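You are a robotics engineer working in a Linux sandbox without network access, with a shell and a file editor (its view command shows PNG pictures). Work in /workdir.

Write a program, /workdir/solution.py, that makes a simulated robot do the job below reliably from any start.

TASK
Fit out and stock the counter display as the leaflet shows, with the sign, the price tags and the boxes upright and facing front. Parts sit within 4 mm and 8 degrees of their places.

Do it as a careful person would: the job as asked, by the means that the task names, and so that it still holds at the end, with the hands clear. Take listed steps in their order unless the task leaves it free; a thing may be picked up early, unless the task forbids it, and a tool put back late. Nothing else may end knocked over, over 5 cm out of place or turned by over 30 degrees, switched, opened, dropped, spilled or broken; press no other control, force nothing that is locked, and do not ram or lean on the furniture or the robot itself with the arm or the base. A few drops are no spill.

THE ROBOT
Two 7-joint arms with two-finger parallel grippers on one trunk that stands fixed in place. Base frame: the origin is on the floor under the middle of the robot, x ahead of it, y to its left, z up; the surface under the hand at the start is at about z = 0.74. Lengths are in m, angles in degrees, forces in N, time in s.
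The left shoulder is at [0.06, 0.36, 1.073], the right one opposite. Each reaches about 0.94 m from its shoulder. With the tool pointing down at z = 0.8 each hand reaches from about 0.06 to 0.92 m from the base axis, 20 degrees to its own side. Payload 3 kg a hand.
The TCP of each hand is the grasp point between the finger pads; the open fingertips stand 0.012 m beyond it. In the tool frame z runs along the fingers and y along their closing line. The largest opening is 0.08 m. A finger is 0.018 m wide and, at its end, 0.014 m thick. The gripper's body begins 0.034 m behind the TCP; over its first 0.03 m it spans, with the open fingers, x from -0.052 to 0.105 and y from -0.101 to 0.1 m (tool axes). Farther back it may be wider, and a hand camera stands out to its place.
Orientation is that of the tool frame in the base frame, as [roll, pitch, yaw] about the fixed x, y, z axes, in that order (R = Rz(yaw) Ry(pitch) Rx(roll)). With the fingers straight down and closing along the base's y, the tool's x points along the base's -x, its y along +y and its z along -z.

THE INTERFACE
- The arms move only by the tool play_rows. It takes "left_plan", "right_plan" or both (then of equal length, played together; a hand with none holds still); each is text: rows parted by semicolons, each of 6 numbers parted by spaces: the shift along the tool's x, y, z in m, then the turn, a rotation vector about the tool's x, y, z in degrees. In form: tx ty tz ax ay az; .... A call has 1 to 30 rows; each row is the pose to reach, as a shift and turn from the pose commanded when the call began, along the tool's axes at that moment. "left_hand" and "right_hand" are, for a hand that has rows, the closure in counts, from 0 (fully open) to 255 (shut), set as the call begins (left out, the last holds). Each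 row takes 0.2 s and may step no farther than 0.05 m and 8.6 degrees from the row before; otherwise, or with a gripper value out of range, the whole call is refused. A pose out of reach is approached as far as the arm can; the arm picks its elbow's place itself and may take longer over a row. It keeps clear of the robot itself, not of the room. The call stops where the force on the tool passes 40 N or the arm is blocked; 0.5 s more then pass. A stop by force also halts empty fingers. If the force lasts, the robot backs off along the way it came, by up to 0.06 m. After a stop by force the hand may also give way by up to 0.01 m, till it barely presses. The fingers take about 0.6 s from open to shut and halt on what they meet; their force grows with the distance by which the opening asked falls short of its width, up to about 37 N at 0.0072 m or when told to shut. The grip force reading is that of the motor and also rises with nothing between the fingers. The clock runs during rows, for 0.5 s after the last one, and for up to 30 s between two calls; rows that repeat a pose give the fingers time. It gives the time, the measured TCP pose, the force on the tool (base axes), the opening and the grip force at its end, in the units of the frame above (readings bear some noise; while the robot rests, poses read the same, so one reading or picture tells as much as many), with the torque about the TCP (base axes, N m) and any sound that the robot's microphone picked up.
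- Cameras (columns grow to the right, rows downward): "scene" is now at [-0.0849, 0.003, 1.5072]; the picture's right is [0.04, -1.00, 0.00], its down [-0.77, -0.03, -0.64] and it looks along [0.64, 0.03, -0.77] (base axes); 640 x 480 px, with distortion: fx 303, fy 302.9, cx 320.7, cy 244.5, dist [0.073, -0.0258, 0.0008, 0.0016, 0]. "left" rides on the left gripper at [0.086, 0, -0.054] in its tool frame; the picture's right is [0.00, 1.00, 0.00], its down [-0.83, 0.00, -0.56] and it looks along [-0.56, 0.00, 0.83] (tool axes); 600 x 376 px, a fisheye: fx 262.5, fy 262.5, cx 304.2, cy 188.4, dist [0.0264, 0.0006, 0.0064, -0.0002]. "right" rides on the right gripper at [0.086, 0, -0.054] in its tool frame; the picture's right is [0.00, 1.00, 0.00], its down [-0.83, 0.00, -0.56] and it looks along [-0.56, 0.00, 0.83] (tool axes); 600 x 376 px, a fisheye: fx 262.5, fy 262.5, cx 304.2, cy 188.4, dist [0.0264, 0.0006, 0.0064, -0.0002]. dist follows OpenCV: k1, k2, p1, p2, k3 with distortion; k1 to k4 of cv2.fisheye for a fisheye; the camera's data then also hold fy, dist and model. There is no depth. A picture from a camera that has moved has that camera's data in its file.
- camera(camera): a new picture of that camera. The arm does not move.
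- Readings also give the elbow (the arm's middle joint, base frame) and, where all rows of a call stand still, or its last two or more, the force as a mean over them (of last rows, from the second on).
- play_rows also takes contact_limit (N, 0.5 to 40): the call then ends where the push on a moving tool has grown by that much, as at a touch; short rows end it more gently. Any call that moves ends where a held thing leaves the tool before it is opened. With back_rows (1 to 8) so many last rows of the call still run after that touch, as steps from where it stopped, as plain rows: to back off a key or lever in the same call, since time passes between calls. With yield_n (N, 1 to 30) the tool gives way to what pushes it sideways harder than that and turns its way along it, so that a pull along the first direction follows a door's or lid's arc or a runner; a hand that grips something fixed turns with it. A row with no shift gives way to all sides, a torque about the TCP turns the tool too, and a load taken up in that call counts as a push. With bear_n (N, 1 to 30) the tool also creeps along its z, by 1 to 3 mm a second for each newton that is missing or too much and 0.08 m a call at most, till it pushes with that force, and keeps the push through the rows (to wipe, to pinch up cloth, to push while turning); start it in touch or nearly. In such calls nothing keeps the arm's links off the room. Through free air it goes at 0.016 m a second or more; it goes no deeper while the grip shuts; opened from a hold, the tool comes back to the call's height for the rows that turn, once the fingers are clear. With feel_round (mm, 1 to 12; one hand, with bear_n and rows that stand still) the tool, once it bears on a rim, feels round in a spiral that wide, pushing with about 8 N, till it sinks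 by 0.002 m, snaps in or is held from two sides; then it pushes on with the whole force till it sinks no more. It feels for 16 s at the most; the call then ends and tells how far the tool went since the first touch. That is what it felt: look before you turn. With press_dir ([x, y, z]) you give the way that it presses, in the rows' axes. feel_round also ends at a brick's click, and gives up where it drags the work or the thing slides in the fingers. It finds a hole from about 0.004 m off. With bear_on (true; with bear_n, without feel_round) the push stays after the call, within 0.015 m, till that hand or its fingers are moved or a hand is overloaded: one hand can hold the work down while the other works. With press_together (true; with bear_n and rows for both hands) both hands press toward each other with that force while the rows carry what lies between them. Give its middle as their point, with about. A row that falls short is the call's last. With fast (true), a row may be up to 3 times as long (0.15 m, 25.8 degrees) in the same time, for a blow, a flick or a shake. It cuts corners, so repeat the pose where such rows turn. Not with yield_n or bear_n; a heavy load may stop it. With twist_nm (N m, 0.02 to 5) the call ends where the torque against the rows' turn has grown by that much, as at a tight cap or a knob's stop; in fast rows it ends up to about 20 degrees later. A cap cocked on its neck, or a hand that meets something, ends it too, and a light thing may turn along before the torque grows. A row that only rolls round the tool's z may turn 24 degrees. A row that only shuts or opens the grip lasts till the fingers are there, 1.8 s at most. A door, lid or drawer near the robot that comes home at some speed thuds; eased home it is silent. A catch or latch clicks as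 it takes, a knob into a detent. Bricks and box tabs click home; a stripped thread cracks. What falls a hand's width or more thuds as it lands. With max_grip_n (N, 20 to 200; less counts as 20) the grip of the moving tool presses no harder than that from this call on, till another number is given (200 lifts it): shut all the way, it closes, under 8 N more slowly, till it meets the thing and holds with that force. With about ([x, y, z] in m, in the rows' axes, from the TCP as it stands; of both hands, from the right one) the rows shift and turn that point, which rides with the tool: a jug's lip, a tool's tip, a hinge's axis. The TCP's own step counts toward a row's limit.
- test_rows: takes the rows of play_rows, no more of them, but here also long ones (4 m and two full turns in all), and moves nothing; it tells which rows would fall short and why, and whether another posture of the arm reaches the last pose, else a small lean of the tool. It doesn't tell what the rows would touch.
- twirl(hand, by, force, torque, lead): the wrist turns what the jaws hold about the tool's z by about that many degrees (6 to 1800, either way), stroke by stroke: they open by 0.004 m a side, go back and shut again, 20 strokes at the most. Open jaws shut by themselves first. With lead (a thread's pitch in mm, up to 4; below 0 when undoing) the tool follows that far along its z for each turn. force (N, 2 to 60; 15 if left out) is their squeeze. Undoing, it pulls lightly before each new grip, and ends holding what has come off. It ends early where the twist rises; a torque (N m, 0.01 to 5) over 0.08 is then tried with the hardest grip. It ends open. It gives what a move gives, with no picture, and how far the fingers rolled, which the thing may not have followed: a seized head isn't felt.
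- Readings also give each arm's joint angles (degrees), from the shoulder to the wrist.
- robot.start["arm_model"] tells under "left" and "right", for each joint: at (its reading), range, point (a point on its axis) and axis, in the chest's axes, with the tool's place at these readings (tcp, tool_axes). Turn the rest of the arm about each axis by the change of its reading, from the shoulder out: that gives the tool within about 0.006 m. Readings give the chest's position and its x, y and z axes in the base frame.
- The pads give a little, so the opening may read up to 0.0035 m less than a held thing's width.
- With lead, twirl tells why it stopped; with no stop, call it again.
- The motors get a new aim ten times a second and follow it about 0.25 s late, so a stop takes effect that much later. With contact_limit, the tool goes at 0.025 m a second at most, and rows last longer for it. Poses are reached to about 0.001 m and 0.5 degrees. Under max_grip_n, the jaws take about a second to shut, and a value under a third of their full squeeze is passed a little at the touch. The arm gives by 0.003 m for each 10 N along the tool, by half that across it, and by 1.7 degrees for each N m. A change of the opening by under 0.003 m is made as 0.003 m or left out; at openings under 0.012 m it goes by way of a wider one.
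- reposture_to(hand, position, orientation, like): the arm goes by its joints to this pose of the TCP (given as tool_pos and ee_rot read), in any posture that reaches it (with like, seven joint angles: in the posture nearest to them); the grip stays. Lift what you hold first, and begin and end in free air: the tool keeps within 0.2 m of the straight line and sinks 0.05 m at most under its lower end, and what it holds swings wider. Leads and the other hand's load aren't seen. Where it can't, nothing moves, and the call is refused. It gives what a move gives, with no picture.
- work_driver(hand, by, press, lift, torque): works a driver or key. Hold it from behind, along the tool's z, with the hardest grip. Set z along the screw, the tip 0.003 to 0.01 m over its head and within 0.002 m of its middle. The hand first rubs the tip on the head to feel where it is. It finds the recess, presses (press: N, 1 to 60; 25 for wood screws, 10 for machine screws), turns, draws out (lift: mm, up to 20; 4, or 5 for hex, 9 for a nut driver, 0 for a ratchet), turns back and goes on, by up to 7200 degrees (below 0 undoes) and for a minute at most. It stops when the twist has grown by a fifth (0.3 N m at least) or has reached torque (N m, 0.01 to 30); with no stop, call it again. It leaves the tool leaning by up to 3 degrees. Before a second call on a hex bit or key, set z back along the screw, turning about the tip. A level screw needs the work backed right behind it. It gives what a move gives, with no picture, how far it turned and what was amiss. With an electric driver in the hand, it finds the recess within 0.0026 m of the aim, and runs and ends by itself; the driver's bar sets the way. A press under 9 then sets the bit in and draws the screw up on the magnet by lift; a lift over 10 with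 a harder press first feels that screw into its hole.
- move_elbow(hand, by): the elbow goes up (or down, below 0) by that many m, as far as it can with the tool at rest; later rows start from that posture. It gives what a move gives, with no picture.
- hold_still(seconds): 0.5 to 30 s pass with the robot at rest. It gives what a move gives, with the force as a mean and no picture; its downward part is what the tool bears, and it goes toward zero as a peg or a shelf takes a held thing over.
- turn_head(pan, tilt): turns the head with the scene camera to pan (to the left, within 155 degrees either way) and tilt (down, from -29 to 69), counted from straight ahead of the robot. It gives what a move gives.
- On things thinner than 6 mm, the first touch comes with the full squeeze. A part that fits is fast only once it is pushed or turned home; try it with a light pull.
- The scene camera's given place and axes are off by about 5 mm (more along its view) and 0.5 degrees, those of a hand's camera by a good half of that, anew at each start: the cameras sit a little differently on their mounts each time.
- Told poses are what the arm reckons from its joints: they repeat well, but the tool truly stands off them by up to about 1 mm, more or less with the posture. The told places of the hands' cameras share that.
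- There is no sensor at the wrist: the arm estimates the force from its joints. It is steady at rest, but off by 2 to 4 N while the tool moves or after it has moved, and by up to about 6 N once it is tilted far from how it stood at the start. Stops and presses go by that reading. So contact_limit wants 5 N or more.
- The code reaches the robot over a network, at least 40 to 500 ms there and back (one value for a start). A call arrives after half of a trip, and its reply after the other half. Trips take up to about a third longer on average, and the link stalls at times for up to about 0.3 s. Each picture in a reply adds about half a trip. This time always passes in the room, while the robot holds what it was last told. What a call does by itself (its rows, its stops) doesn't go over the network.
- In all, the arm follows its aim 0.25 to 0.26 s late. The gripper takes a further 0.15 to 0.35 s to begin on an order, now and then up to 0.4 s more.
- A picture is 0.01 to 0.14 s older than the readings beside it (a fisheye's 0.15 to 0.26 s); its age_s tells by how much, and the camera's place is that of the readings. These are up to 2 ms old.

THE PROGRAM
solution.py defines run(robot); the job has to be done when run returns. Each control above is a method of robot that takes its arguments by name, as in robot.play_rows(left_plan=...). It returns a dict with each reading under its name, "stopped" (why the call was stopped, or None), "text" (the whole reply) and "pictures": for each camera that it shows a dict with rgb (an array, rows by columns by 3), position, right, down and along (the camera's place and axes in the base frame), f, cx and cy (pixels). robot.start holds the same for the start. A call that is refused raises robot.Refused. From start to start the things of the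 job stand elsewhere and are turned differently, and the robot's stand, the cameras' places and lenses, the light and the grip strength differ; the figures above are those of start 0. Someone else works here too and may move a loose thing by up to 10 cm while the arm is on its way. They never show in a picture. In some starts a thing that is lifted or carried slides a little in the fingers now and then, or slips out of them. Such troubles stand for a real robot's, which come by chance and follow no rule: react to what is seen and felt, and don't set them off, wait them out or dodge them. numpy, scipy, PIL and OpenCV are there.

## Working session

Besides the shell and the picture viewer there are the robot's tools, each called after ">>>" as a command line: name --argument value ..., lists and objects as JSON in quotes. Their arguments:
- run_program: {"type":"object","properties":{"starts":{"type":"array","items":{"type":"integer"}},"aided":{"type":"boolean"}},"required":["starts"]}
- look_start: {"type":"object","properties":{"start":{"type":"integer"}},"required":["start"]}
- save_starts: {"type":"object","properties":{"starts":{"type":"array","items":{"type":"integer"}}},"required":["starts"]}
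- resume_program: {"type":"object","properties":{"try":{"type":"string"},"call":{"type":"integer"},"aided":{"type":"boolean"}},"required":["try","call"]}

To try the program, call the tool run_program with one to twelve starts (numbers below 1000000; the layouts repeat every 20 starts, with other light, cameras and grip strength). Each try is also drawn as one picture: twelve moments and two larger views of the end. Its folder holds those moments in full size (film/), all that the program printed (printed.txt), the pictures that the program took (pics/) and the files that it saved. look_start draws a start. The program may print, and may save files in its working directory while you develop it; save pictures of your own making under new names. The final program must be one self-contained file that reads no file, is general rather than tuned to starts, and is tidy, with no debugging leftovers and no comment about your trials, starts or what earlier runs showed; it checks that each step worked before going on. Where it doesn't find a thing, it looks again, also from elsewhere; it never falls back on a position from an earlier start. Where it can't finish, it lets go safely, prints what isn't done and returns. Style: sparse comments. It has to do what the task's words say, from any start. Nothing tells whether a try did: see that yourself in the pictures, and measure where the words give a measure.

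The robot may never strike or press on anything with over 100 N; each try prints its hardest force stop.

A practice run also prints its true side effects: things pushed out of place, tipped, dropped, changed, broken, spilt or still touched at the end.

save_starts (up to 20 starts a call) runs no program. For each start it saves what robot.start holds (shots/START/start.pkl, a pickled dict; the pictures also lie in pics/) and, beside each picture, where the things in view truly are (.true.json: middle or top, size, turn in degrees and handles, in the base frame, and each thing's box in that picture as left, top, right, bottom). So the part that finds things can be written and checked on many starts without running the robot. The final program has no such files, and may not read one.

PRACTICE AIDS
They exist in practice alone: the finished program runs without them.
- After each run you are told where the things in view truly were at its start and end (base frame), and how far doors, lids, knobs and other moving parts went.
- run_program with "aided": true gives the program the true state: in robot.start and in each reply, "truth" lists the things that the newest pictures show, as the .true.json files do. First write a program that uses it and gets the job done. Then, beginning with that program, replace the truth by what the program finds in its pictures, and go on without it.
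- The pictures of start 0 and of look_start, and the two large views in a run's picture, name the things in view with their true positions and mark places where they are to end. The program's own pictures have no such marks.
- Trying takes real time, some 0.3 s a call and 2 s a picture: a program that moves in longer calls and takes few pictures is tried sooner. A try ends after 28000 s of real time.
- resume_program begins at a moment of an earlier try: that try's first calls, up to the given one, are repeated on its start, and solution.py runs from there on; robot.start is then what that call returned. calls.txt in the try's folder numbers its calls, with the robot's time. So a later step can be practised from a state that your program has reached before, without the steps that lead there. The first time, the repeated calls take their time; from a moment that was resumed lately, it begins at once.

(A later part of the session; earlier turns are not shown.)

```bash
cd /workdir && cat src/p6_job.py
```

```text
# ---------------------------------------------------------------- the job

# Where a hand holds a thing up, and where the other hand then looks at it from the side.
SHOW = {hand: shift(0.42, s * 0.13, 1.16) @ DOWN for hand, s in zip(HANDS, (1, -1))}
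PEER = {hand: shift(0.42, s * 0.06, 1.17) @ turn('z', -s * 90) @ turn('y', -40) @ DOWN for hand, s in zip(HANDS, (1, -1))}
# By how many mm a thing that sits well in its slot or cradle may seem to be off.
PLAY = {'plate': np.array([1.5, 1.5, 0]), 'roll': np.array([0, 1.5, 0.5]), 'box': np.zeros(3)}
DITHERS = [shift(y=y * MM) for y in (0, 1.5, -1.5, 3, -3)]


class DisplayMoved(Setback):
    pass


class Stuck(Exception):
    """The job can't go on."""


def withdrawn(tool, distance):
    """The tool moved up along its finger pads."""
    return shift(*distance * unit(np.array([0, 0, 1]) - tool[2, 1] * tool[:3, 1])) @ tool


class Carry:
    """One thing, from the fingers' closing on it till they let go."""

    def __init__(self, room, grasp):
        self.room, self.body, self.grasp = room, room.body, grasp
        self.hand, self.thing, self.kind = grasp.hand, grasp.thing, grasp.thing.kind
        self.clear, self.dithers = lift_height(self.kind) + 8 * MM, cycle(DITHERS)
        self.display = room.display
        self.body.grip(self.hand, 0)
        self.body.arms[self.hand].squeeze = max(self.body.reading[self.hand + '_grasp_force'], 15)
        self.grip = inv(self.thing.pose) @ self.body.tool(self.hand)
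        self.across = abs(grasp.pick[:3, 1]).argmax()
        self.grip[self.across, 3] = grasp.pick[self.across, 3]
        self.first_grip, self.first_view = self.grip, self.body.look(self.hand)
        dev('gripped', room, self.first_view, self.thing, self.grip)  #DEV

    @property
    def held(self):
        return self.body.opening(self.hand) > 0.8 * self.kind.half[1]

    @property
    def pose(self):
        return self.body.tool(self.hand) @ inv(self.grip)

    def check(self):
        if not self.held:
            raise Setback('the fingers are empty')

    def headroom(self, tool):
        """How high over this pose the thing is clear even if it has slid down, as far as the arm reaches."""
        heights = self.clear + np.array([45, 30, 15]) * MM
        return next((h for h in heights if self.body.reaches(self.hand, raised(tool, h))), self.clear)

    def rise(self):
        tool = self.body.tool(self.hand)
        self.body.line(self.hand, raised(tool, self.headroom(tool)))
        self.check()

    def bring(self, tool):
        """Carries the thing through free air, leaving room for it to slide."""
        load = Solid(inv(self.grip) @ shift(z=-12 * MM), np.array(self.kind.half) + [0, 0, 12 * MM])
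        if self.kind.form == 'roll':
            load = load._replace(pose=inv(self.body.tool(self.hand)) @ raised(level(self.pose), -12 * MM))
        self.body.travel(self.hand, tool, self.room.obstacles(self.thing), load)
        self.check()

    def watch(self):
        """Takes a picture and notes how the thing now sits in the fingers."""
        view = self.body.look(self.hand)
        self.check()
        if self.across == 0:
            fit = fit_thing([view], Thing(self.kind, self.pose), [], spread(0.5, 2, 2, 3, 0.5, 0.5), (9, 6, 4, 3, 2))
            dev('shown', self.room, view, Thing(self.kind, self.pose), fit)  #DEV
            if fit.support > 0.7:
                self.grip = inv(fit.pose) @ view.tool
        elif self.kind.form == 'plate':
            self.grip = fit_held_plate(view, self.kind, self.grip, spread(4, 1, 0.7, 0.3, 0.7, 0.3))
        else:
            move, match = slide(self.first_view, view, self.kind, self.first_grip)
            dev('slide', self.room, move, match)  #DEV
            if match > 0.6 and differ(np.eye(4), move, 1.5, 1.5):
                self.grip = self.first_grip @ inv(move)
        dev('watch', self.room, view, self.thing, self.grip)  #DEV
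        return view

    def show(self):
        """Holds the thing up for the other hand's camera, to see how it sits in the fingers."""
        body, looker = self.body, other(self.hand)
        self.bring(SHOW[self.hand])
        hand = placed(body.tool(self.hand), hand_solids(body.opening(self.hand)))
        body.travel(looker, PEER[looker], self.room.obstacles(self.thing) + hand)
        starts = [shift(x * MM, 0, z * MM) @ turn('y', pitch) for x, z, pitch in product((0, -9, 9), (0, -9, -18, -27), (0, -9, 9))]
        view = body.look(looker)
        fit = refit([view], Thing(self.kind, self.pose), hand, spread(6, 0.3, 6, 0, 6, 0), starts[1:])
        dev('shown', self.room, view, Thing(self.kind, self.pose), fit)  #DEV
        if fit.support > 0.5:
            self.grip = inv(fit.pose) @ body.tool(self.hand)
            self.first_grip, self.first_view = self.grip, body.look(self.hand)
        self.room.park(looker)

    def sight(self, target):
        """The target as a new picture shows it, if it lies on the display."""
        room = self.room
        if not room.on_display(target):
            return target
        view = self.watch()
        ends = apply(target, np.outer((-1, 1), [self.kind.half[0], 0, 0]) - [0, 0, self.kind.half[2]])
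        blockers = [t.solid for t in room.things if t is not self.thing]
        blockers.append(Solid(self.pose, np.array(self.kind.half) + 2 * MM))
        fit = fit_display(view, room.display, blockers, ends[(ends @ view.tool[:3, 0]).argmax()])
        dev('sight', room, fit)  #DEV
        if fit.support < 0.3:
            if room.steady:
                return target
            raise DisplayMoved('the display is not where it was')
        room.display = room.display @ nudge(offset(room.display, fit.pose) * [0.1, 0.1, 0, 0, 0, 0.1])
        return blend(target, fit.pose @ inv(self.display) @ target, 1 if self.kind.form == 'plate' else 0.6)

    def hover(self, target, height):
        self.body.settle(self.hand, raised(target @ self.grip, height))

    def lower(self, target, height, limit=7):
        """Creeps down till the thing is so high over target; tells how far short a touch stopped it."""
        stride = 2.5 * MM if self.kind.form == 'plate' else 4 * MM
        short = self.body.feel(self.hand, raised(target @ self.grip, height), limit, stride)
        dev('down', self.room, self.hand, self.thing, short)  #DEV
        self.check()
        return short

    def hook(self, aim, rim):
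        """Dips one corner of a plate into the slot, slides it to the slot's end and levels it; tells whether it dipped."""
        dip = tipped(self.kind, 1, 3.5 * MM / self.kind.half[0] / DEG)
        self.lower(aim @ shift(-3.5 * MM) @ dip, rim + 4 * MM, 10)
        if self.lower(aim @ shift(-3.5 * MM) @ dip, rim - 5 * MM, 10) > 3 * MM:
            return False
        self.lower(aim @ shift(2 * MM) @ dip, rim - 5 * MM, 10)
        self.lower(aim @ shift(2 * MM), rim - 6 * MM, 10)
        return True

    def insert(self, aim, target):
        """Lowers a plate into its slot, corner first if need be; tells how far short it ended."""
        rim = self.clear - 20 * MM
        if self.lower(aim, rim + 6 * MM) > 3 * MM:
            return self.clear
        for straight in [False] if self.kind == SIGN else [True, False, False, False]:
            aim, short = self.sight(target) @ (np.eye(4) if straight else next(self.dithers)), rim
            self.hover(aim, rim + 6 * MM)
            if straight or self.hook(aim, rim):
                short = self.lower(aim, -2 * MM, 10)
                if short > 4.5 * MM:
                    short = self.lower(aim, -2 * MM, 18)
            if not rim - 3 * MM < short < rim + 4.5 * MM:
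                break
            self.body.line(self.hand, raised(self.body.tool(self.hand), 8 * MM))
        return short

    def deliver(self, target):
        """Takes the thing from where it is to target; if it won't go down there, looks at the grip and tries again."""
        if not self.held or abs(self.body.opening(self.hand) - 2 * self.kind.half[self.across]) > 8 * MM:
            raise Setback('the fingers missed it')
        for attempt in range(3):
            self.rise()
            if attempt and self.across:
                self.show()
            elif self.kind.form != 'plate' or self.across == 0:
                self.watch()
            height = self.headroom(target @ self.grip)
            self.bring(raised(target @ self.grip, height))
            aim = self.sight(target)
            self.hover(aim, height)
            short = self.insert(aim, target) if self.kind.form == 'plate' else self.lower(aim, -0.5 * MM)
            if short < (12 if attempt else 6) * MM:
                return
        raise Setback('it does not go into its place')

    def let_go(self, opening):
        self.body.grip(self.hand, opening)
        dev('open', self.room, self.hand, self.thing)  #DEV
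        self.body.line(self.hand, withdrawn(self.body.tool(self.hand), 35 * MM), stride=0.008)

    def put_back(self):
        """Returns the thing to where it came from, or else sets it down where it is."""
        if differ(self.pose, self.thing.pose, 2, 10):
            try:
                self.deliver(self.thing.pose)
            except Setback:
                self.body.feel(self.hand, raised(self.body.tool(self.hand), footing(self.kind) - self.pose[2, 3]), 12)
        self.let_go(self.grasp.wide)


class Job:
    def __init__(self, robot):
        self.steps, self.done, self.errors, self.emptied = leaflet_steps(), {}, {}, []
        self.failed, self.way, self.outlooks = [], None, {}
        self.body = Body(robot)
        self.room = Room(self.body, [place.kind for place in self.steps])

    def spare(self, kind):
        return [t for t in self.room.things if t.kind == kind and t not in self.done.values()]

    def stock(self, kind):
        """The things to choose from; a stray one on the display comes first, then one that lies askew."""
        things = self.spare(kind)
        strays = [t for t in things if self.room.on_display(t.pose)]
        strays += [t for t in things if t.overturned or t.pose[2, 2] < np.cos(10 * DEG)]
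        return strays[:1] or things

    def stopovers(self, thing):
        """Free spots for changing hands or grips: a front cradle, an emptied slot, or a tray to stand a box on end."""
        kind, poses = thing.kind, []
        if thing.overturned:
            for spot, yaw, end in product([t for t in self.emptied if t.kind == BOX], range(0, 360, 90), (90, -90)):
                poses.append(raised(spot.pose, BOX.half[0] - BOX.half[2]) @ turn('z', yaw) @ turn('y', end))
        elif self.room.on_display(thing.pose):
            return []
        elif kind.form == 'plate':
            poses = [t.pose for t in self.emptied if t.kind.half == kind.half]
        else:
            poses = [self.room.display @ seat_pose(kind, x, LOWER[0] - 31, LOWER[1]) for x in (-BAY, BAY)]
        return [pose for pose in poses if not any(overlap(Thing(kind, pose), t) for t in self.room.things if t is not thing)]

    def plan(self, place):
        """A grasp and the move's goal: the place, or a stopover from which the place is easier to serve."""
        room, arms, kind = self.room, self.body.arms, place.kind
        if not self.spare(kind) and not room.search(kind):
            raise Stuck(f'the {kind.name} was not found')
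        things, goal = self.stock(kind), room.display @ place.pose
        grasp = None if things[0].overturned else choose_grasp(arms, things, goal, room.obstacles, self.failed)
        cost, via = grasp.cost if grasp else RULED_OUT, goal
        for pose in self.stopovers(things[0]):
            first = cost > 13 and choose_grasp(arms, things, pose, room.obstacles, self.failed)
            there = Thing(kind, pose @ turn('x', things[0].overturned))
            second = first and choose_grasp(arms, [there], goal, lambda _: room.obstacles(first.thing))
            if second and max(first.cost, second.cost) + 3 < cost:
                grasp, cost, via = first, max(first.cost, second.cost) + 3, pose
        if not grasp or (kind.form == 'roll' and cost > 13 and not differ(goal, things[0].pose, 8, 180)):
            raise Setback('no hand can take it there')
        return grasp, via

    def approach(self, place):
        """Brings the open fingers just over a thing for this place, once it is seen to be there."""
        room, body, grasp, doubted = self.room, self.body, None, False
        for _ in range(6):
            if not grasp:
                grasp, goal = self.plan(place)
                dev('grasp', room, place, grasp, goal)  #DEV
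            hand, thing, self.way = grasp.hand, grasp.thing, (grasp.hand, grasp.side)
            planned, overturned = thing.pose, thing.overturned
            there = thing.on_end or room.confirm(thing, [hand], twist(planned @ grasp.pick))
            if not there or differ(planned, thing.pose, 6, 4) or thing.overturned != overturned:
                grasp, doubted = None, False
                continue
            above = withdrawn(thing.pose @ grasp.pick, thing.kind.half[2] - grasp.pick[2, 3] + 30 * MM)
            body.grip(hand, grasp.wide)
            room.go(hand, above)
            body.settle(hand, above)
            fit = fit_thing([body.look(hand)], thing, room.blockers(thing), spread(1.5, 2, 0.3, 0, 0, 1), (10, 7, 4, 3, 2))
            dev('near', room, None, thing, fit)  #DEV
            if thing.kind.form == 'roll' and fit.ends > 0.85:
                miss = offset(thing.pose, fit.pose)[0]
                thing.pose = thing.pose @ shift(miss - np.clip(miss, -1 * MM, 1 * MM))
            if doubted or (fit.support > 0.42 and fit.ends > 0.3 and not differ(thing.pose, fit.pose, 4, 3)):
                return grasp, goal
            doubted = True
        raise Setback('it is not where it was seen')

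    def move(self, place):
        """Carries a thing to this place, or to a stopover on the way."""
        room, body = self.room, self.body
        grasp, goal = self.approach(place)
        hand, thing = grasp.hand, grasp.thing
        above, tool = body.tool(hand), thing.pose @ grasp.pick
        if body.feel(hand, tool, 7, 4 * MM) > 3 * MM:
            body.line(hand, above)
            raise Setback('the fingers met something')
        body.settle(hand, tool)
        if not room.on_display(thing.pose) and not differ(thing.pose, level(thing.pose), 1, 2):
            self.emptied.append(Thing(thing.kind, thing.pose))
        self.outlooks[place.name] = [hand], twist(goal @ grasp.grip)
        carry, target = Carry(room, grasp), grasp.release @ grasp.grip @ inv(grasp.pick)
        try:
            carry.deliver(target)
        except Exception:
            dev('note', room, 'CARRY', traceback.format_exc().strip().split('\n')[-1])  #DEV
            body.call('hold_still', seconds=1)
            if carry.held:
                carry.put_back()
            else:
                lost = carry.pose
                carry.let_go(grasp.slack)
                if norm((lost - goal)[:2, 3]) < 0.04:
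                    thing.pose = goal
                else:
                    room.recover(thing, lost)
            raise
        thing.pose, thing.overturned = goal @ turn('x', thing.overturned), 0
        carry.let_go(grasp.slack)

    def drag(self, thing, move, aside=0):
        """Presses on a thing with the fingertips and makes this move with them; tells whether that could be done."""
        room, body = self.room, self.body
        spots = [(0.03 * abs(x), level(thing.pose) @ shift(x * MM, aside, thing.kind.half[2])) for x in range(-45, 46, 9)]
        press = choose_touch(body.arms, spots, SPAN, room.obstacles(thing))
        if not press:
            return False
        hand, tool = press
        body.grip(hand, SPAN)
        room.go(hand, raised(tool, 25 * MM))
        body.settle(hand, raised(tool, 25 * MM))
        down = body.feel(hand, raised(tool, -4 * MM), 6) < 14 * MM
        if down:
            goal = move @ body.tool(hand)
            body.play(hand, [body.tool(hand)], bear_n=8)
            for _ in range(2):
                goal[2, 3] = body.tool(hand)[2, 3]
                body.play(hand, paced([body.tool(hand), goal], 2 * MM, 1.5 * DEG), bear_n=8)
        body.line(hand, raised(body.tool(hand), 30 * MM))
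        return down

    def make_room(self, kind):
        """Rolls or drags a loose thing away from a neighbour that leaves the fingers no room; tells whether it did."""
        room, core = self.room, [Solid(np.eye(4), np.array(kind.half) * [0.8, 1, 1])]
        loose = [t for t in self.spare(kind) if kind.form != 'plate' and not room.on_display(t.pose) and not t.on_end]
        row, options = [t.pose[:3, 3] for t in loose + self.emptied if t.kind == kind], []
        for thing, step in product(loose, (-12 * MM, 12 * MM)):
            poses = np.array([thing.pose, level(thing.pose) @ shift(y=step)])
            gap, new_gap = clearance(poses, core, [t.solid for t in room.things if t is not thing])
            if gap < 20 * MM and new_gap > gap + 6 * MM:
                options.append((norm(poses[1, :3, 3] - np.mean(row, 0)), thing, step, poses[1]))
        if not options:
            return False
        _, thing, step, goal = min(options, key=lambda option: option[0])
        rolls = kind.form == 'roll'  # then it goes half as far as the fingertips
        dev('note', room, 'MAKEROOM', step / MM, vs_truth(kind, thing.pose))  #DEV
        if not self.drag(thing, shift(*goal[:3, 1] * step * (1 + rolls)), -step / 2 * rolls):
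            return False
        thing.pose = goal
        return room.confirm(thing, HANDS, 0)

    def straighten(self, box, place):
        """Drags a box to its place; tells whether that could be done."""
        foot = shift(z=-BOX.half[2])
        here, there = level(box.pose @ foot), level(self.room.display @ place.pose @ foot)
        way = offset(here, there) * [1, 1, 0, 1, 1, 1]
        if 'top' in place.name:  # lengthwise it would take the box under it along
            way[0] = 0
        dev('note', self.room, 'STRAIGHTEN', fmt(way / UN))  #DEV
        if not differ(np.eye(4), nudge(way), 1.6, 2) or not self.drag(box, here @ nudge(way) @ inv(here)):
            return False
        box.pose = here @ nudge(0.8 * way) @ inv(foot)
        box.pose[2, 3] = there[2, 3] + BOX.half[2]
        return True

    def push_in(self, roll, place):
        """Pushes a roll that lies too far out along its cradle; tells whether that could be tried."""
        room, body = self.room, self.body
        outward = room.display @ place.pose @ turn('z', 180 * (place.pose[0, 3] < 0))
        excess = apply(inv(outward), roll.pose[:3, 3])[0]
        spot = outward @ shift(roll.kind.half[0] + 14 * MM, 0, 11.5 * MM)
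        push = 'top' not in place.name and excess > 2 * MM and choose_touch(body.arms, [(0, spot)], 0, room.obstacles(roll))
        if not push:
            return False
        hand, tool = push
        start = shift(*outward[:3, 0] * (excess + 5 * MM)) @ tool
        dev('note', room, 'PUSH', hand, excess / MM)  #DEV
        body.grip(hand, 0)
        room.go(hand, raised(start, 25 * MM))
        body.settle(hand, raised(start, 25 * MM))
        if body.feel(hand, start, 7) < 2 * MM:
            body.feel(hand, tool, 10, 1.5 * MM)
            body.line(hand, start)
            roll.pose = shift(*outward[:3, 0] * -excess) @ roll.pose
        body.line(hand, raised(start, 30 * MM))
        return True

    def inspect(self, place):
        """Takes a close look at this place; tells what thing is in it and by about how many mm it is off."""
        seat, kind = self.room.display @ place.pose, place.kind
        for thing in self.spare(kind):
            if overlap(thing, Thing(kind, seat)):
                if not self.room.confirm(thing, *self.outlooks.get(place.name, (HANDS, 0))):
                    raise Setback('it is not where it was put')
                thing.pose = max((thing.pose @ turn('z', flip) for flip in flips(kind)), key=lambda T: T[:3, 0] @ seat[:3, 0])
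                error = offset(seat, thing.pose)
                dev('note', self.room, 'off', fmt(error / UN), vs_truth(kind, seat))  #DEV
                play = PLAY[kind.form] * MM
                error[:3] -= error[:3].clip(-play, play)
                return thing, max(norm(error[:3]) / MM, 0.6 * norm(error[3:]) / DEG, abs(thing.overturned))
        return None, np.inf

    def sort_out(self, kind, setback):
        """Finds out how things stand after a setback, and parts things that lie too close together."""
        if isinstance(setback, DisplayMoved):
            self.room.find_display()
        self.room.review(self.stock(kind))
        with suppress(Setback):
            for _ in range(3):
                if not self.make_room(kind):
                    break

    def fulfil(self, place):
        """Sees to it that the place is well filled, asking a little less of later attempts."""
        self.done.pop(place.name, None)
        self.failed, touches = [], [3.0, 2.7, 2.4] * (place.kind.form != 'plate')
        touch_up = self.straighten if place.kind == BOX else self.push_in
        for tolerance in (3.2, 3.2, 3.2, 3.2, 4, 4, 4, 4, 4, 8):
            try:
                thing, error = self.inspect(place)
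                if touches and touches[-1] < error < 18 and touch_up(thing, place):
                    touches.pop()
                elif error > tolerance:
                    self.move(place)
                else:
                    self.done[place.name], self.errors[place.name] = thing, error
                    return
            except Setback as setback:
                print(f'{place.name}: {setback}')
                dev('note', self.room, 'SETBACK', str(setback))  #DEV
                self.failed.append(self.way)
                self.sort_out(place.kind, setback)
        raise Stuck(f'gave up on the {place.name}')

    def work(self):
        """Follows the leaflet. What may have been nudged is checked again before it is covered, or at the end."""
        self.room.survey()
        places = {place.name: place for place in self.steps}
        for place in self.steps:
            self.fulfil(place)
            if place.name == 'box, front':
                self.fulfil(places['box, back'])
        for place in self.steps[:-1]:
            if 'top' in place.name:
                self.fulfil(place)


def run(robot):
    job = Job(robot)
    try:
        job.work()
    except Exception as reason:
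        log('STOPPING', traceback.format_exc())  #DEV
        print('Stopping:', reason)
    for hand in HANDS:
        with suppress(Setback):
            job.room.park(hand)
    left = [place.name for place in job.steps if place.name not in job.done or job.errors[place.name] > 4]
    print('Not done: ' + '; '.join(left) if left else 'The display is fitted out and stocked.')
```

```bash
cd /workdir && cat src/p1_model.py src/p4_body.py
```

```text
"""Fits out and stocks the counter display as its leaflet shows."""
from collections import namedtuple
from contextlib import suppress
from itertools import chain, cycle, product

import cv2
import numpy as np
from numpy.linalg import inv, norm
from scipy.ndimage import gaussian_filter1d, map_coordinates
from scipy.spatial.transform import Rotation

MM = 0.001
DEG = np.pi / 180
TABLE = 0.74
OPEN, SPAN = 0.08, 0.06
HANDS = ('left', 'right')
RANDOM = np.random.default_rng(0)


# ---------------------------------------------------------------- geometry

def frame(p=(0, 0, 0), R=np.eye(3)):
    T = np.eye(4)
    T[:3, :3], T[:3, 3] = R, p
    return T


def frames(p, R):
    T = np.tile(np.eye(4), (len(R), 1, 1))
    T[:, :3, :3], T[:, :3, 3] = R, p
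    return T


def turns(axes, degrees):
    return Rotation.from_euler(axes, np.reshape(degrees, (-1, len(axes))), degrees=True).as_matrix()


def shift(x=0, y=0, z=0):
    return frame((x, y, z))


def turn(axis, degrees):
    i = 'xyz'.index(axis)
    j, k = (i + 1) % 3, (i + 2) % 3
    T = np.eye(4)
    T[j, j] = T[k, k] = np.cos(degrees * DEG)
    T[k, j] = np.sin(degrees * DEG)
    T[j, k] = -T[k, j]
    return T


def nudge(d):
    return frame(d[:3], Rotation.from_rotvec(d[3:6]).as_matrix())


def offset(A, B):
    """Shift and rotation vector that lead from pose A to pose B, in A's axes."""
    T = inv(A) @ B
    return np.r_[T[:3, 3], Rotation.from_matrix(T[:3, :3]).as_rotvec()]


def differ(A, B, mm, degrees):
    d = offset(A, B)
    return norm(d[:3]) > mm * MM or norm(d[3:]) > degrees * DEG


def blend(A, B, t):
    return A @ nudge(offset(A, B) * t)


def apply(T, P):
    return np.asarray(P) @ T[:3, :3].T + T[:3, 3]


def unit(v):
    return v / (norm(v, axis=-1, keepdims=True) + 1e-12)


def heading(T):
    return np.arctan2(T[1, 0], T[0, 0]) / DEG


def level(T):
    return shift(*T[:3, 3]) @ turn('z', heading(T))


DOWN = turn('y', 180)

# A box, or if round a cylinder along its x axis.
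Solid = namedtuple('Solid', 'pose half round', defaults=[False])


def block(x0, x1, y0, y1, z0, z1):
    lo, hi = np.array([x0, y0, z0]) * MM, np.array([x1, y1, z1]) * MM
    return Solid(frame((lo + hi) / 2), abs(hi - lo) / 2)


def placed(T, solids):
    return [s._replace(pose=T @ s.pose) for s in solids]


# ---------------------------------------------------------------- the kit
# A thing's x runs along it, its z up, and its printed front faces -y.

Kind = namedtuple('Kind', 'name form colour half')


def kind(name, form, colour, *size):
    return Kind(name, form, colour, tuple(s * MM / 2 for s in size))


DIVIDER = kind('divider', 'plate', 'blue', 110, 4, 68)
SIGN = kind('sign', 'plate', 'orange', 200, 3, 150)
TAGS = {c: kind(c + ' tag', 'plate', c, 72, 3, 58) for c in ('yellow', 'green', 'white', 'red')}
BOX = kind('box', 'box', 'yellow', 200, 45, 45)
GREEN, RED, SILVER = (kind(c + ' roll', 'roll', c, 198.5, 46, 46) for c in ('green', 'red', 'silver'))
BEVEL = 3.5 * MM


class Thing:
    def __init__(self, kind, pose):
        self.kind, self.pose = kind, pose
        self.overturned = 0  # the turn about x from this pose to a box's true one, if its top is not up

    @property
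    def solid(self):
        return Solid(self.pose, np.array(self.kind.half), self.kind.form == 'roll')

    @property
    def on_end(self):
        return abs(self.pose[2, 0]) > 0.99

    @property
    def toppled(self):
        return self.kind.form == 'plate' and abs(self.pose[2, 1]) > np.sin(15 * DEG)


def tilt(pose):
    """By how many degrees a pose is rolled about its x."""
    return np.arctan2(pose[2, 1], pose[2, 2]) / DEG


def flips(kind):
    """The turns about the vertical that leave a thing as good as it was."""
    return (0, 180) if kind.form == 'roll' or kind == DIVIDER else (0,)


def tipped(kind, end, degrees):
    """The move that tips a thing up about the foot of its end 1 or -1."""
    foot = shift(end * kind.half[0], 0, -kind.half[2])
    return foot @ turn('y', end * degrees) @ inv(foot)


# The display's x runs to the right, its y to the back and its z up from the table; in mm.
LOWER, UPPER = (-73.1, 24.8), (74.8, 85.4)
LOWER_TAGS, UPPER_TAGS, SIGN_SLOT = (-145.7, 9.8), (2.2, 70), (147.3, 85)
BAY = 112.5

HOLDERS = [block(-6.2, 6.2, y - 60, y + 60, z, z + 15) for y, z in (LOWER, UPPER)]
HOLDERS += [block(x - 41, x + 41, y - 5.7, y + 5.7, z, z + 15)
            for x in (-BAY, BAY) for y, z in (LOWER_TAGS, UPPER_TAGS)]
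HOLDERS += [block(-105, 105, SIGN_SLOT[0] - 5.6, SIGN_SLOT[0] + 5.6, 85, 114.6)]
BASE = [block(-222, 222, -153.5, 153.5, 0, 9.6)]
TIERS = [block(-222, 222, -140, -4, 10, LOWER[1]), block(-222, 222, -4, 153, 10, 70),
         block(-222, 222, 8.1, 153, 70, UPPER[1])]
WALLS = [block(s * 218.5, s * 222, y - 64, y + 64, z, z + 30) for s in (-1, 1) for y, z in (LOWER, UPPER)]
DISPLAY = HOLDERS + BASE + TIERS + WALLS

LEAFLET = Solid(turn('x', -27.5) @ shift(z=0.15), np.array([0.21, 0.005, 0.15]))

Place = namedtuple('Place', 'name kind pose')


def seat_pose(kind, x, y, foot):
    return shift(x * MM, y * MM, (foot - 0.8) * MM + kind.half[2])


def leaflet_steps():
    """The places of all parts on the display, in the leaflet's order."""
    steps = []

    def add(name, kind, x, y, foot, yaw=0):
        steps.append(Place(name, kind, seat_pose(kind, x, y, foot) @ turn('z', yaw)))

    def pair(name, kind, x, tier, spread):
        add(name + ', back', kind, x, tier[0] + spread, tier[1])
        add(name + ', front', kind, x, tier[0] - spread, tier[1])

    def top_roll(kind, x, tier):
        add(kind.name + ', top', kind, x, tier[0], tier[1] + 34)

    add('upper divider', DIVIDER, 0, *UPPER, yaw=90)
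    add('lower divider', DIVIDER, 0, *LOWER, yaw=90)
    add('sign', SIGN, 0, *SIGN_SLOT)
    for colour, x, row in (('yellow', -BAY, UPPER_TAGS), ('green', BAY, UPPER_TAGS),
                           ('white', -BAY, LOWER_TAGS), ('red', BAY, LOWER_TAGS)):
        add(colour + ' tag', TAGS[colour], x, *row)
    pair('box', BOX, -BAY, UPPER, 30.75)
    pair('top box', BOX, -BAY, (UPPER[0], UPPER[1] + 45), 30.75)
    pair(GREEN.name, GREEN, BAY, UPPER, 31)
    top_roll(GREEN, BAY, UPPER)
    pair(RED.name, RED, BAY, LOWER, 31)
    pair(SILVER.name, SILVER, -BAY, LOWER, 31)
    top_roll(RED, BAY, LOWER)
    top_roll(SILVER, -BAY, LOWER)
    return steps


# ---------------------------------------------------------------- the hand

CAMERA = frame((0.086, 0, -0.054), np.array([[0, 1, 0], [-0.8264, 0, -0.563], [-0.563, 0, 0.8264]]).T)
PALM = [block(-20, 20, -101, 101, -66, -34), block(-31, 31, -103, 103, -110, -66)]
WRIST = [block(20, 113, -16, 16, -110, -45), block(-53, -20, -16, 16, -85, -45),
         block(-26, 26, -103, 103, -155, -110), block(-26, 26, -46, 46, -260, -110),
         block(-38, 38, -37, 37, -260, -110), block(-46, 46, -26, 26, -260, -110)]


def other(hand):
    return HANDS[1 - HANDS.index(hand)]


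def fingers(opening):
    y = opening / MM / 2
    return [block(-w, w, s * y, s * (y + thick), z0, z1) for s in (-1, 1)
            for w, thick, z0, z1 in ((9, 14.5, -7, 12), (9, 17.5, -12, -7), (10, 21, -18, -12), (11, 26, -34, -18))]


def pads(opening):
    y = opening / MM / 2
    return [block(-8.4, 8.6, s * (y - 0.2), s * (y + 8.9), -4.8, 11) for s in (-1, 1)]


def hand_solids(opening):
    return fingers(opening) + PALM + WRIST



# ---------------------------------------------------------------- moving and looking

class Setback(Exception):
    """A step went wrong; another attempt may still succeed."""


def twist(T):
    """The tool's turn about the vertical, in degrees from DOWN."""
    M = T @ DOWN
    return np.arctan2(M[1, 0] - M[0, 1], M[0, 0] + M[1, 1]) / DEG


def paced(path, stride, swing=7 * DEG):
    """Poses along a path, a stride or a swing apart at most, easing in and out."""
    steps = [offset(A, B) for A, B in zip(path, path[1:])]
    effort = np.cumsum([0] + [max(norm(d[:3]) / stride, norm(d[3:]) / swing) + 1e-9 for d in steps])
    if effort[-1] > 3 and stride > 0.01:
        shares = np.r_[0.3, 0.7, np.ones(int(np.ceil(effort[-1])) - 2), 0.7, 0.3]
    else:
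        shares = np.ones(int(np.ceil(effort[-1])))
    marks = np.interp(np.cumsum(shares) / shares.sum() * effort[-1], effort, np.arange(len(path)))
    return [path[k] @ nudge(steps[k] * (m - k)) for m, k in zip(marks, np.minimum(marks.astype(int), len(steps) - 1))]


class Body:
    """The robot's controls in terms of poses."""

    def __init__(self, robot):
        self.robot, self.reading = robot, robot.start
        self.arms = {hand: Arm(robot.start, hand) for hand in HANDS}
        self.mounts = {hand: np.eye(4) for hand in HANDS}
        self.biases = {hand: np.zeros(3) for hand in HANDS}
        self.whites = {}
        self.lenses = {hand: View(robot.start['pictures'][hand], hand=hand, opening=OPEN) for hand in HANDS}

    def call(self, control, **arguments):
        try:
            self.reading = {**self.reading, **getattr(self.robot, control)(**arguments)}
        except self.robot.Refused as refusal:
            raise Setback(f'{control} was refused ({refusal})')
        return self.reading

    def tool(self, hand):
        """The tool's pose, in agreement with the told place of its camera."""
        R = Rotation.from_euler('xyz', self.reading[hand + '_ee_rot'], degrees=True).as_matrix()
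        return frame(self.reading[hand + '_tool_pos'] + self.biases[hand], R)

    def opening(self, hand):
        return self.reading[hand + '_opening']

    def look(self, camera):
        picture = self.call('camera', camera=camera)['pictures'][camera]
        if camera == 'scene':
            return View(picture)
        view = View(picture, self.mounts[camera], self.whites.get(camera), camera, self.opening(camera))
        self.biases[camera] += 0.4 * (view.tool - self.tool(camera))[:3, 3].clip(-1.5 * MM, 1.5 * MM)
        return view

    def play(self, hand, poses, opening=None, rest=2, **options):
        """Goes through the poses and rests; tells why the move was stopped, or None."""
        poses = list(poses) + [poses[-1]] * rest
        if opening is not None:
            options[hand + '_hand'] = int(round(255 * np.clip(1 - opening / OPEN, 0, 1)))
        for chunk in np.array_split(poses, int(np.ceil(len(poses) / 22))):
            rows = [offset(self.tool(hand), T) / [1, 1, 1, DEG, DEG, DEG] for T in chunk]
            options[hand + '_plan'] = '; '.join(' '.join(f'{x:.5f}' for x in row) for row in rows)
            if self.call('play_rows', **options)['stopped']:
                return self.reading['stopped']
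            if differ(self.tool(hand), chunk[-1], 15, 5):
                return f'the {hand} arm fell short'
        return None

    def follow(self, hand, path, stride):
        stopped = self.play(hand, paced(path, stride))
        if stopped:
            raise Setback(stopped)

    def line(self, hand, *poses, stride=0.01):
        self.follow(hand, [self.tool(hand), *poses], stride)

    def settle(self, hand, pose):
        for _ in range(3):
            if not differ(self.tool(hand), pose, 0.35, 0.2):
                break
            self.line(hand, pose)

    def feel(self, hand, pose, limit, stride=2.5 * MM):
        """Creeps toward pose until a touch; tells how far short it stopped."""
        self.play(hand, paced([self.tool(hand), pose], stride), rest=1, contact_limit=limit)
        return norm(self.tool(hand)[:3, 3] - pose[:3, 3])

    def grip(self, hand, opening):
        self.play(hand, [self.tool(hand)], opening, rest=5)

    def reaches(self, hand, pose):
        return self.arms[hand].strain(pose[None])[0] < RULED_OUT

    def route(self, hand, goal, obstacles, load):
        """A path to goal by way of the joints, no higher than the obstacles ask."""
        arm, start, best = self.arms[hand], self.tool(hand), None
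        for height in (0, 0.9, 0.95, 1.0, 1.05, 1.1, 1.15, 1.2):
            ups = [raised(T, max(height - T[2, 3], 0)) for T in (start, goal)]
            stops = arm.solve(np.array([start, blend(start, ups[0], 0.5), *ups, blend(goal, ups[1], 0.5), goal]))[0]
            q = np.concatenate([np.linspace(a, b, int(abs(b - a).max() / (2 * DEG)) + 2) for a, b in zip(stops, stops[1:])])
            path = arm.forward(q)[0]
            gap = clearance(path, hand_solids(self.opening(hand)), obstacles)
            if load:
                gap = np.minimum(gap, clearance(path @ load.pose, [load._replace(pose=np.eye(4))], obstacles))
            gone = np.cumsum(np.r_[0, norm(np.diff(path[:, :3, 3], axis=0), axis=1)])
            wanted = np.minimum(np.minimum(gap[0] + 0.15 * gone, gap[-1] + 0.15 * (gone[-1] - gone)), 0.025)
            lack = (wanted - gap).max()
            if best is None or lack < best[0] - 1 * MM:
                best = lack, [start, *path[1:-1], goal], gap.min() - min(gap[0], gap[-1], 0)
            if lack < 2 * MM:
                break
        if best[2] < -1 * MM:
            raise Setback('there is no free way')
        return best[1]

    def travel(self, hand, goal, obstacles, load=None):
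        """Moves through free air, holding load (a solid in the tool's frame) if there is one."""
        self.follow(hand, self.route(hand, goal, obstacles, load), 0.042)

    def untwist(self, hand):
        """Brings a drifted elbow back up; call it in free air."""
        if abs(self.reading[hand + '_joint angles'][2]) > 25:
            like = self.arms[hand].solve(self.tool(hand)[None])[0][0] / DEG
            with suppress(Setback):
                self.call('reposture_to', hand=hand, position=list(self.reading[hand + '_tool_pos']),
                          orientation=list(self.reading[hand + '_ee_rot']), like=like.tolist())
                self.call('hold_still', seconds=1)  # the arm still sways, and pictures lag behind

    def vantages(self, hand, centre, points, distance, yaw, asides, obstacles, shun):
        """Tool poses from which the camera sees the points, preferably not from the eye shun, as (cost, pose)."""
        poses, costs = [], []
        for dyaw, lean, slant, aside, far in product([0, 180] + both([25, 50, 90, 135]), (0, 15, -15, -30),
                                                     (23, 35), asides, (1, 1.3)):
            T = turn('z', yaw + dyaw) @ turn('y', lean) @ DOWN
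            ray = unit(np.array([-np.sin(slant * DEG), aside, np.cos(slant * DEG)]))
            poses.append(shift(*centre) @ T @ shift(*(-far * distance * ray - CAMERA[:3, 3])))
            costs.append(abs(dyaw) / 60 + abs(lean) / 20 + (slant - 23) / 20 + 3 * (far - 1) + 0.5 * asides.index(aside))
        poses = np.array(poses)
        costs = costs + self.arms[hand].strain(poses) + tightness(clearance(poses, hand_solids(OPEN), obstacles), 50, 20)
        if shun is not None:
            costs += 6 * ramp(norm((poses @ CAMERA)[:, :3, 3] - shun, axis=1), 0.12, 0.04)
        lens, found = self.lenses[hand], []
        for k in np.argsort(costs)[:40]:
            if costs[k] < min([RULED_OUT] + [cost for cost, _ in found]):
                lens.pose = poses[k] @ CAMERA
                found.append((costs[k] + 10 * (1 - lens.shows(points, obstacles).mean()), poses[k]))
        return found
```

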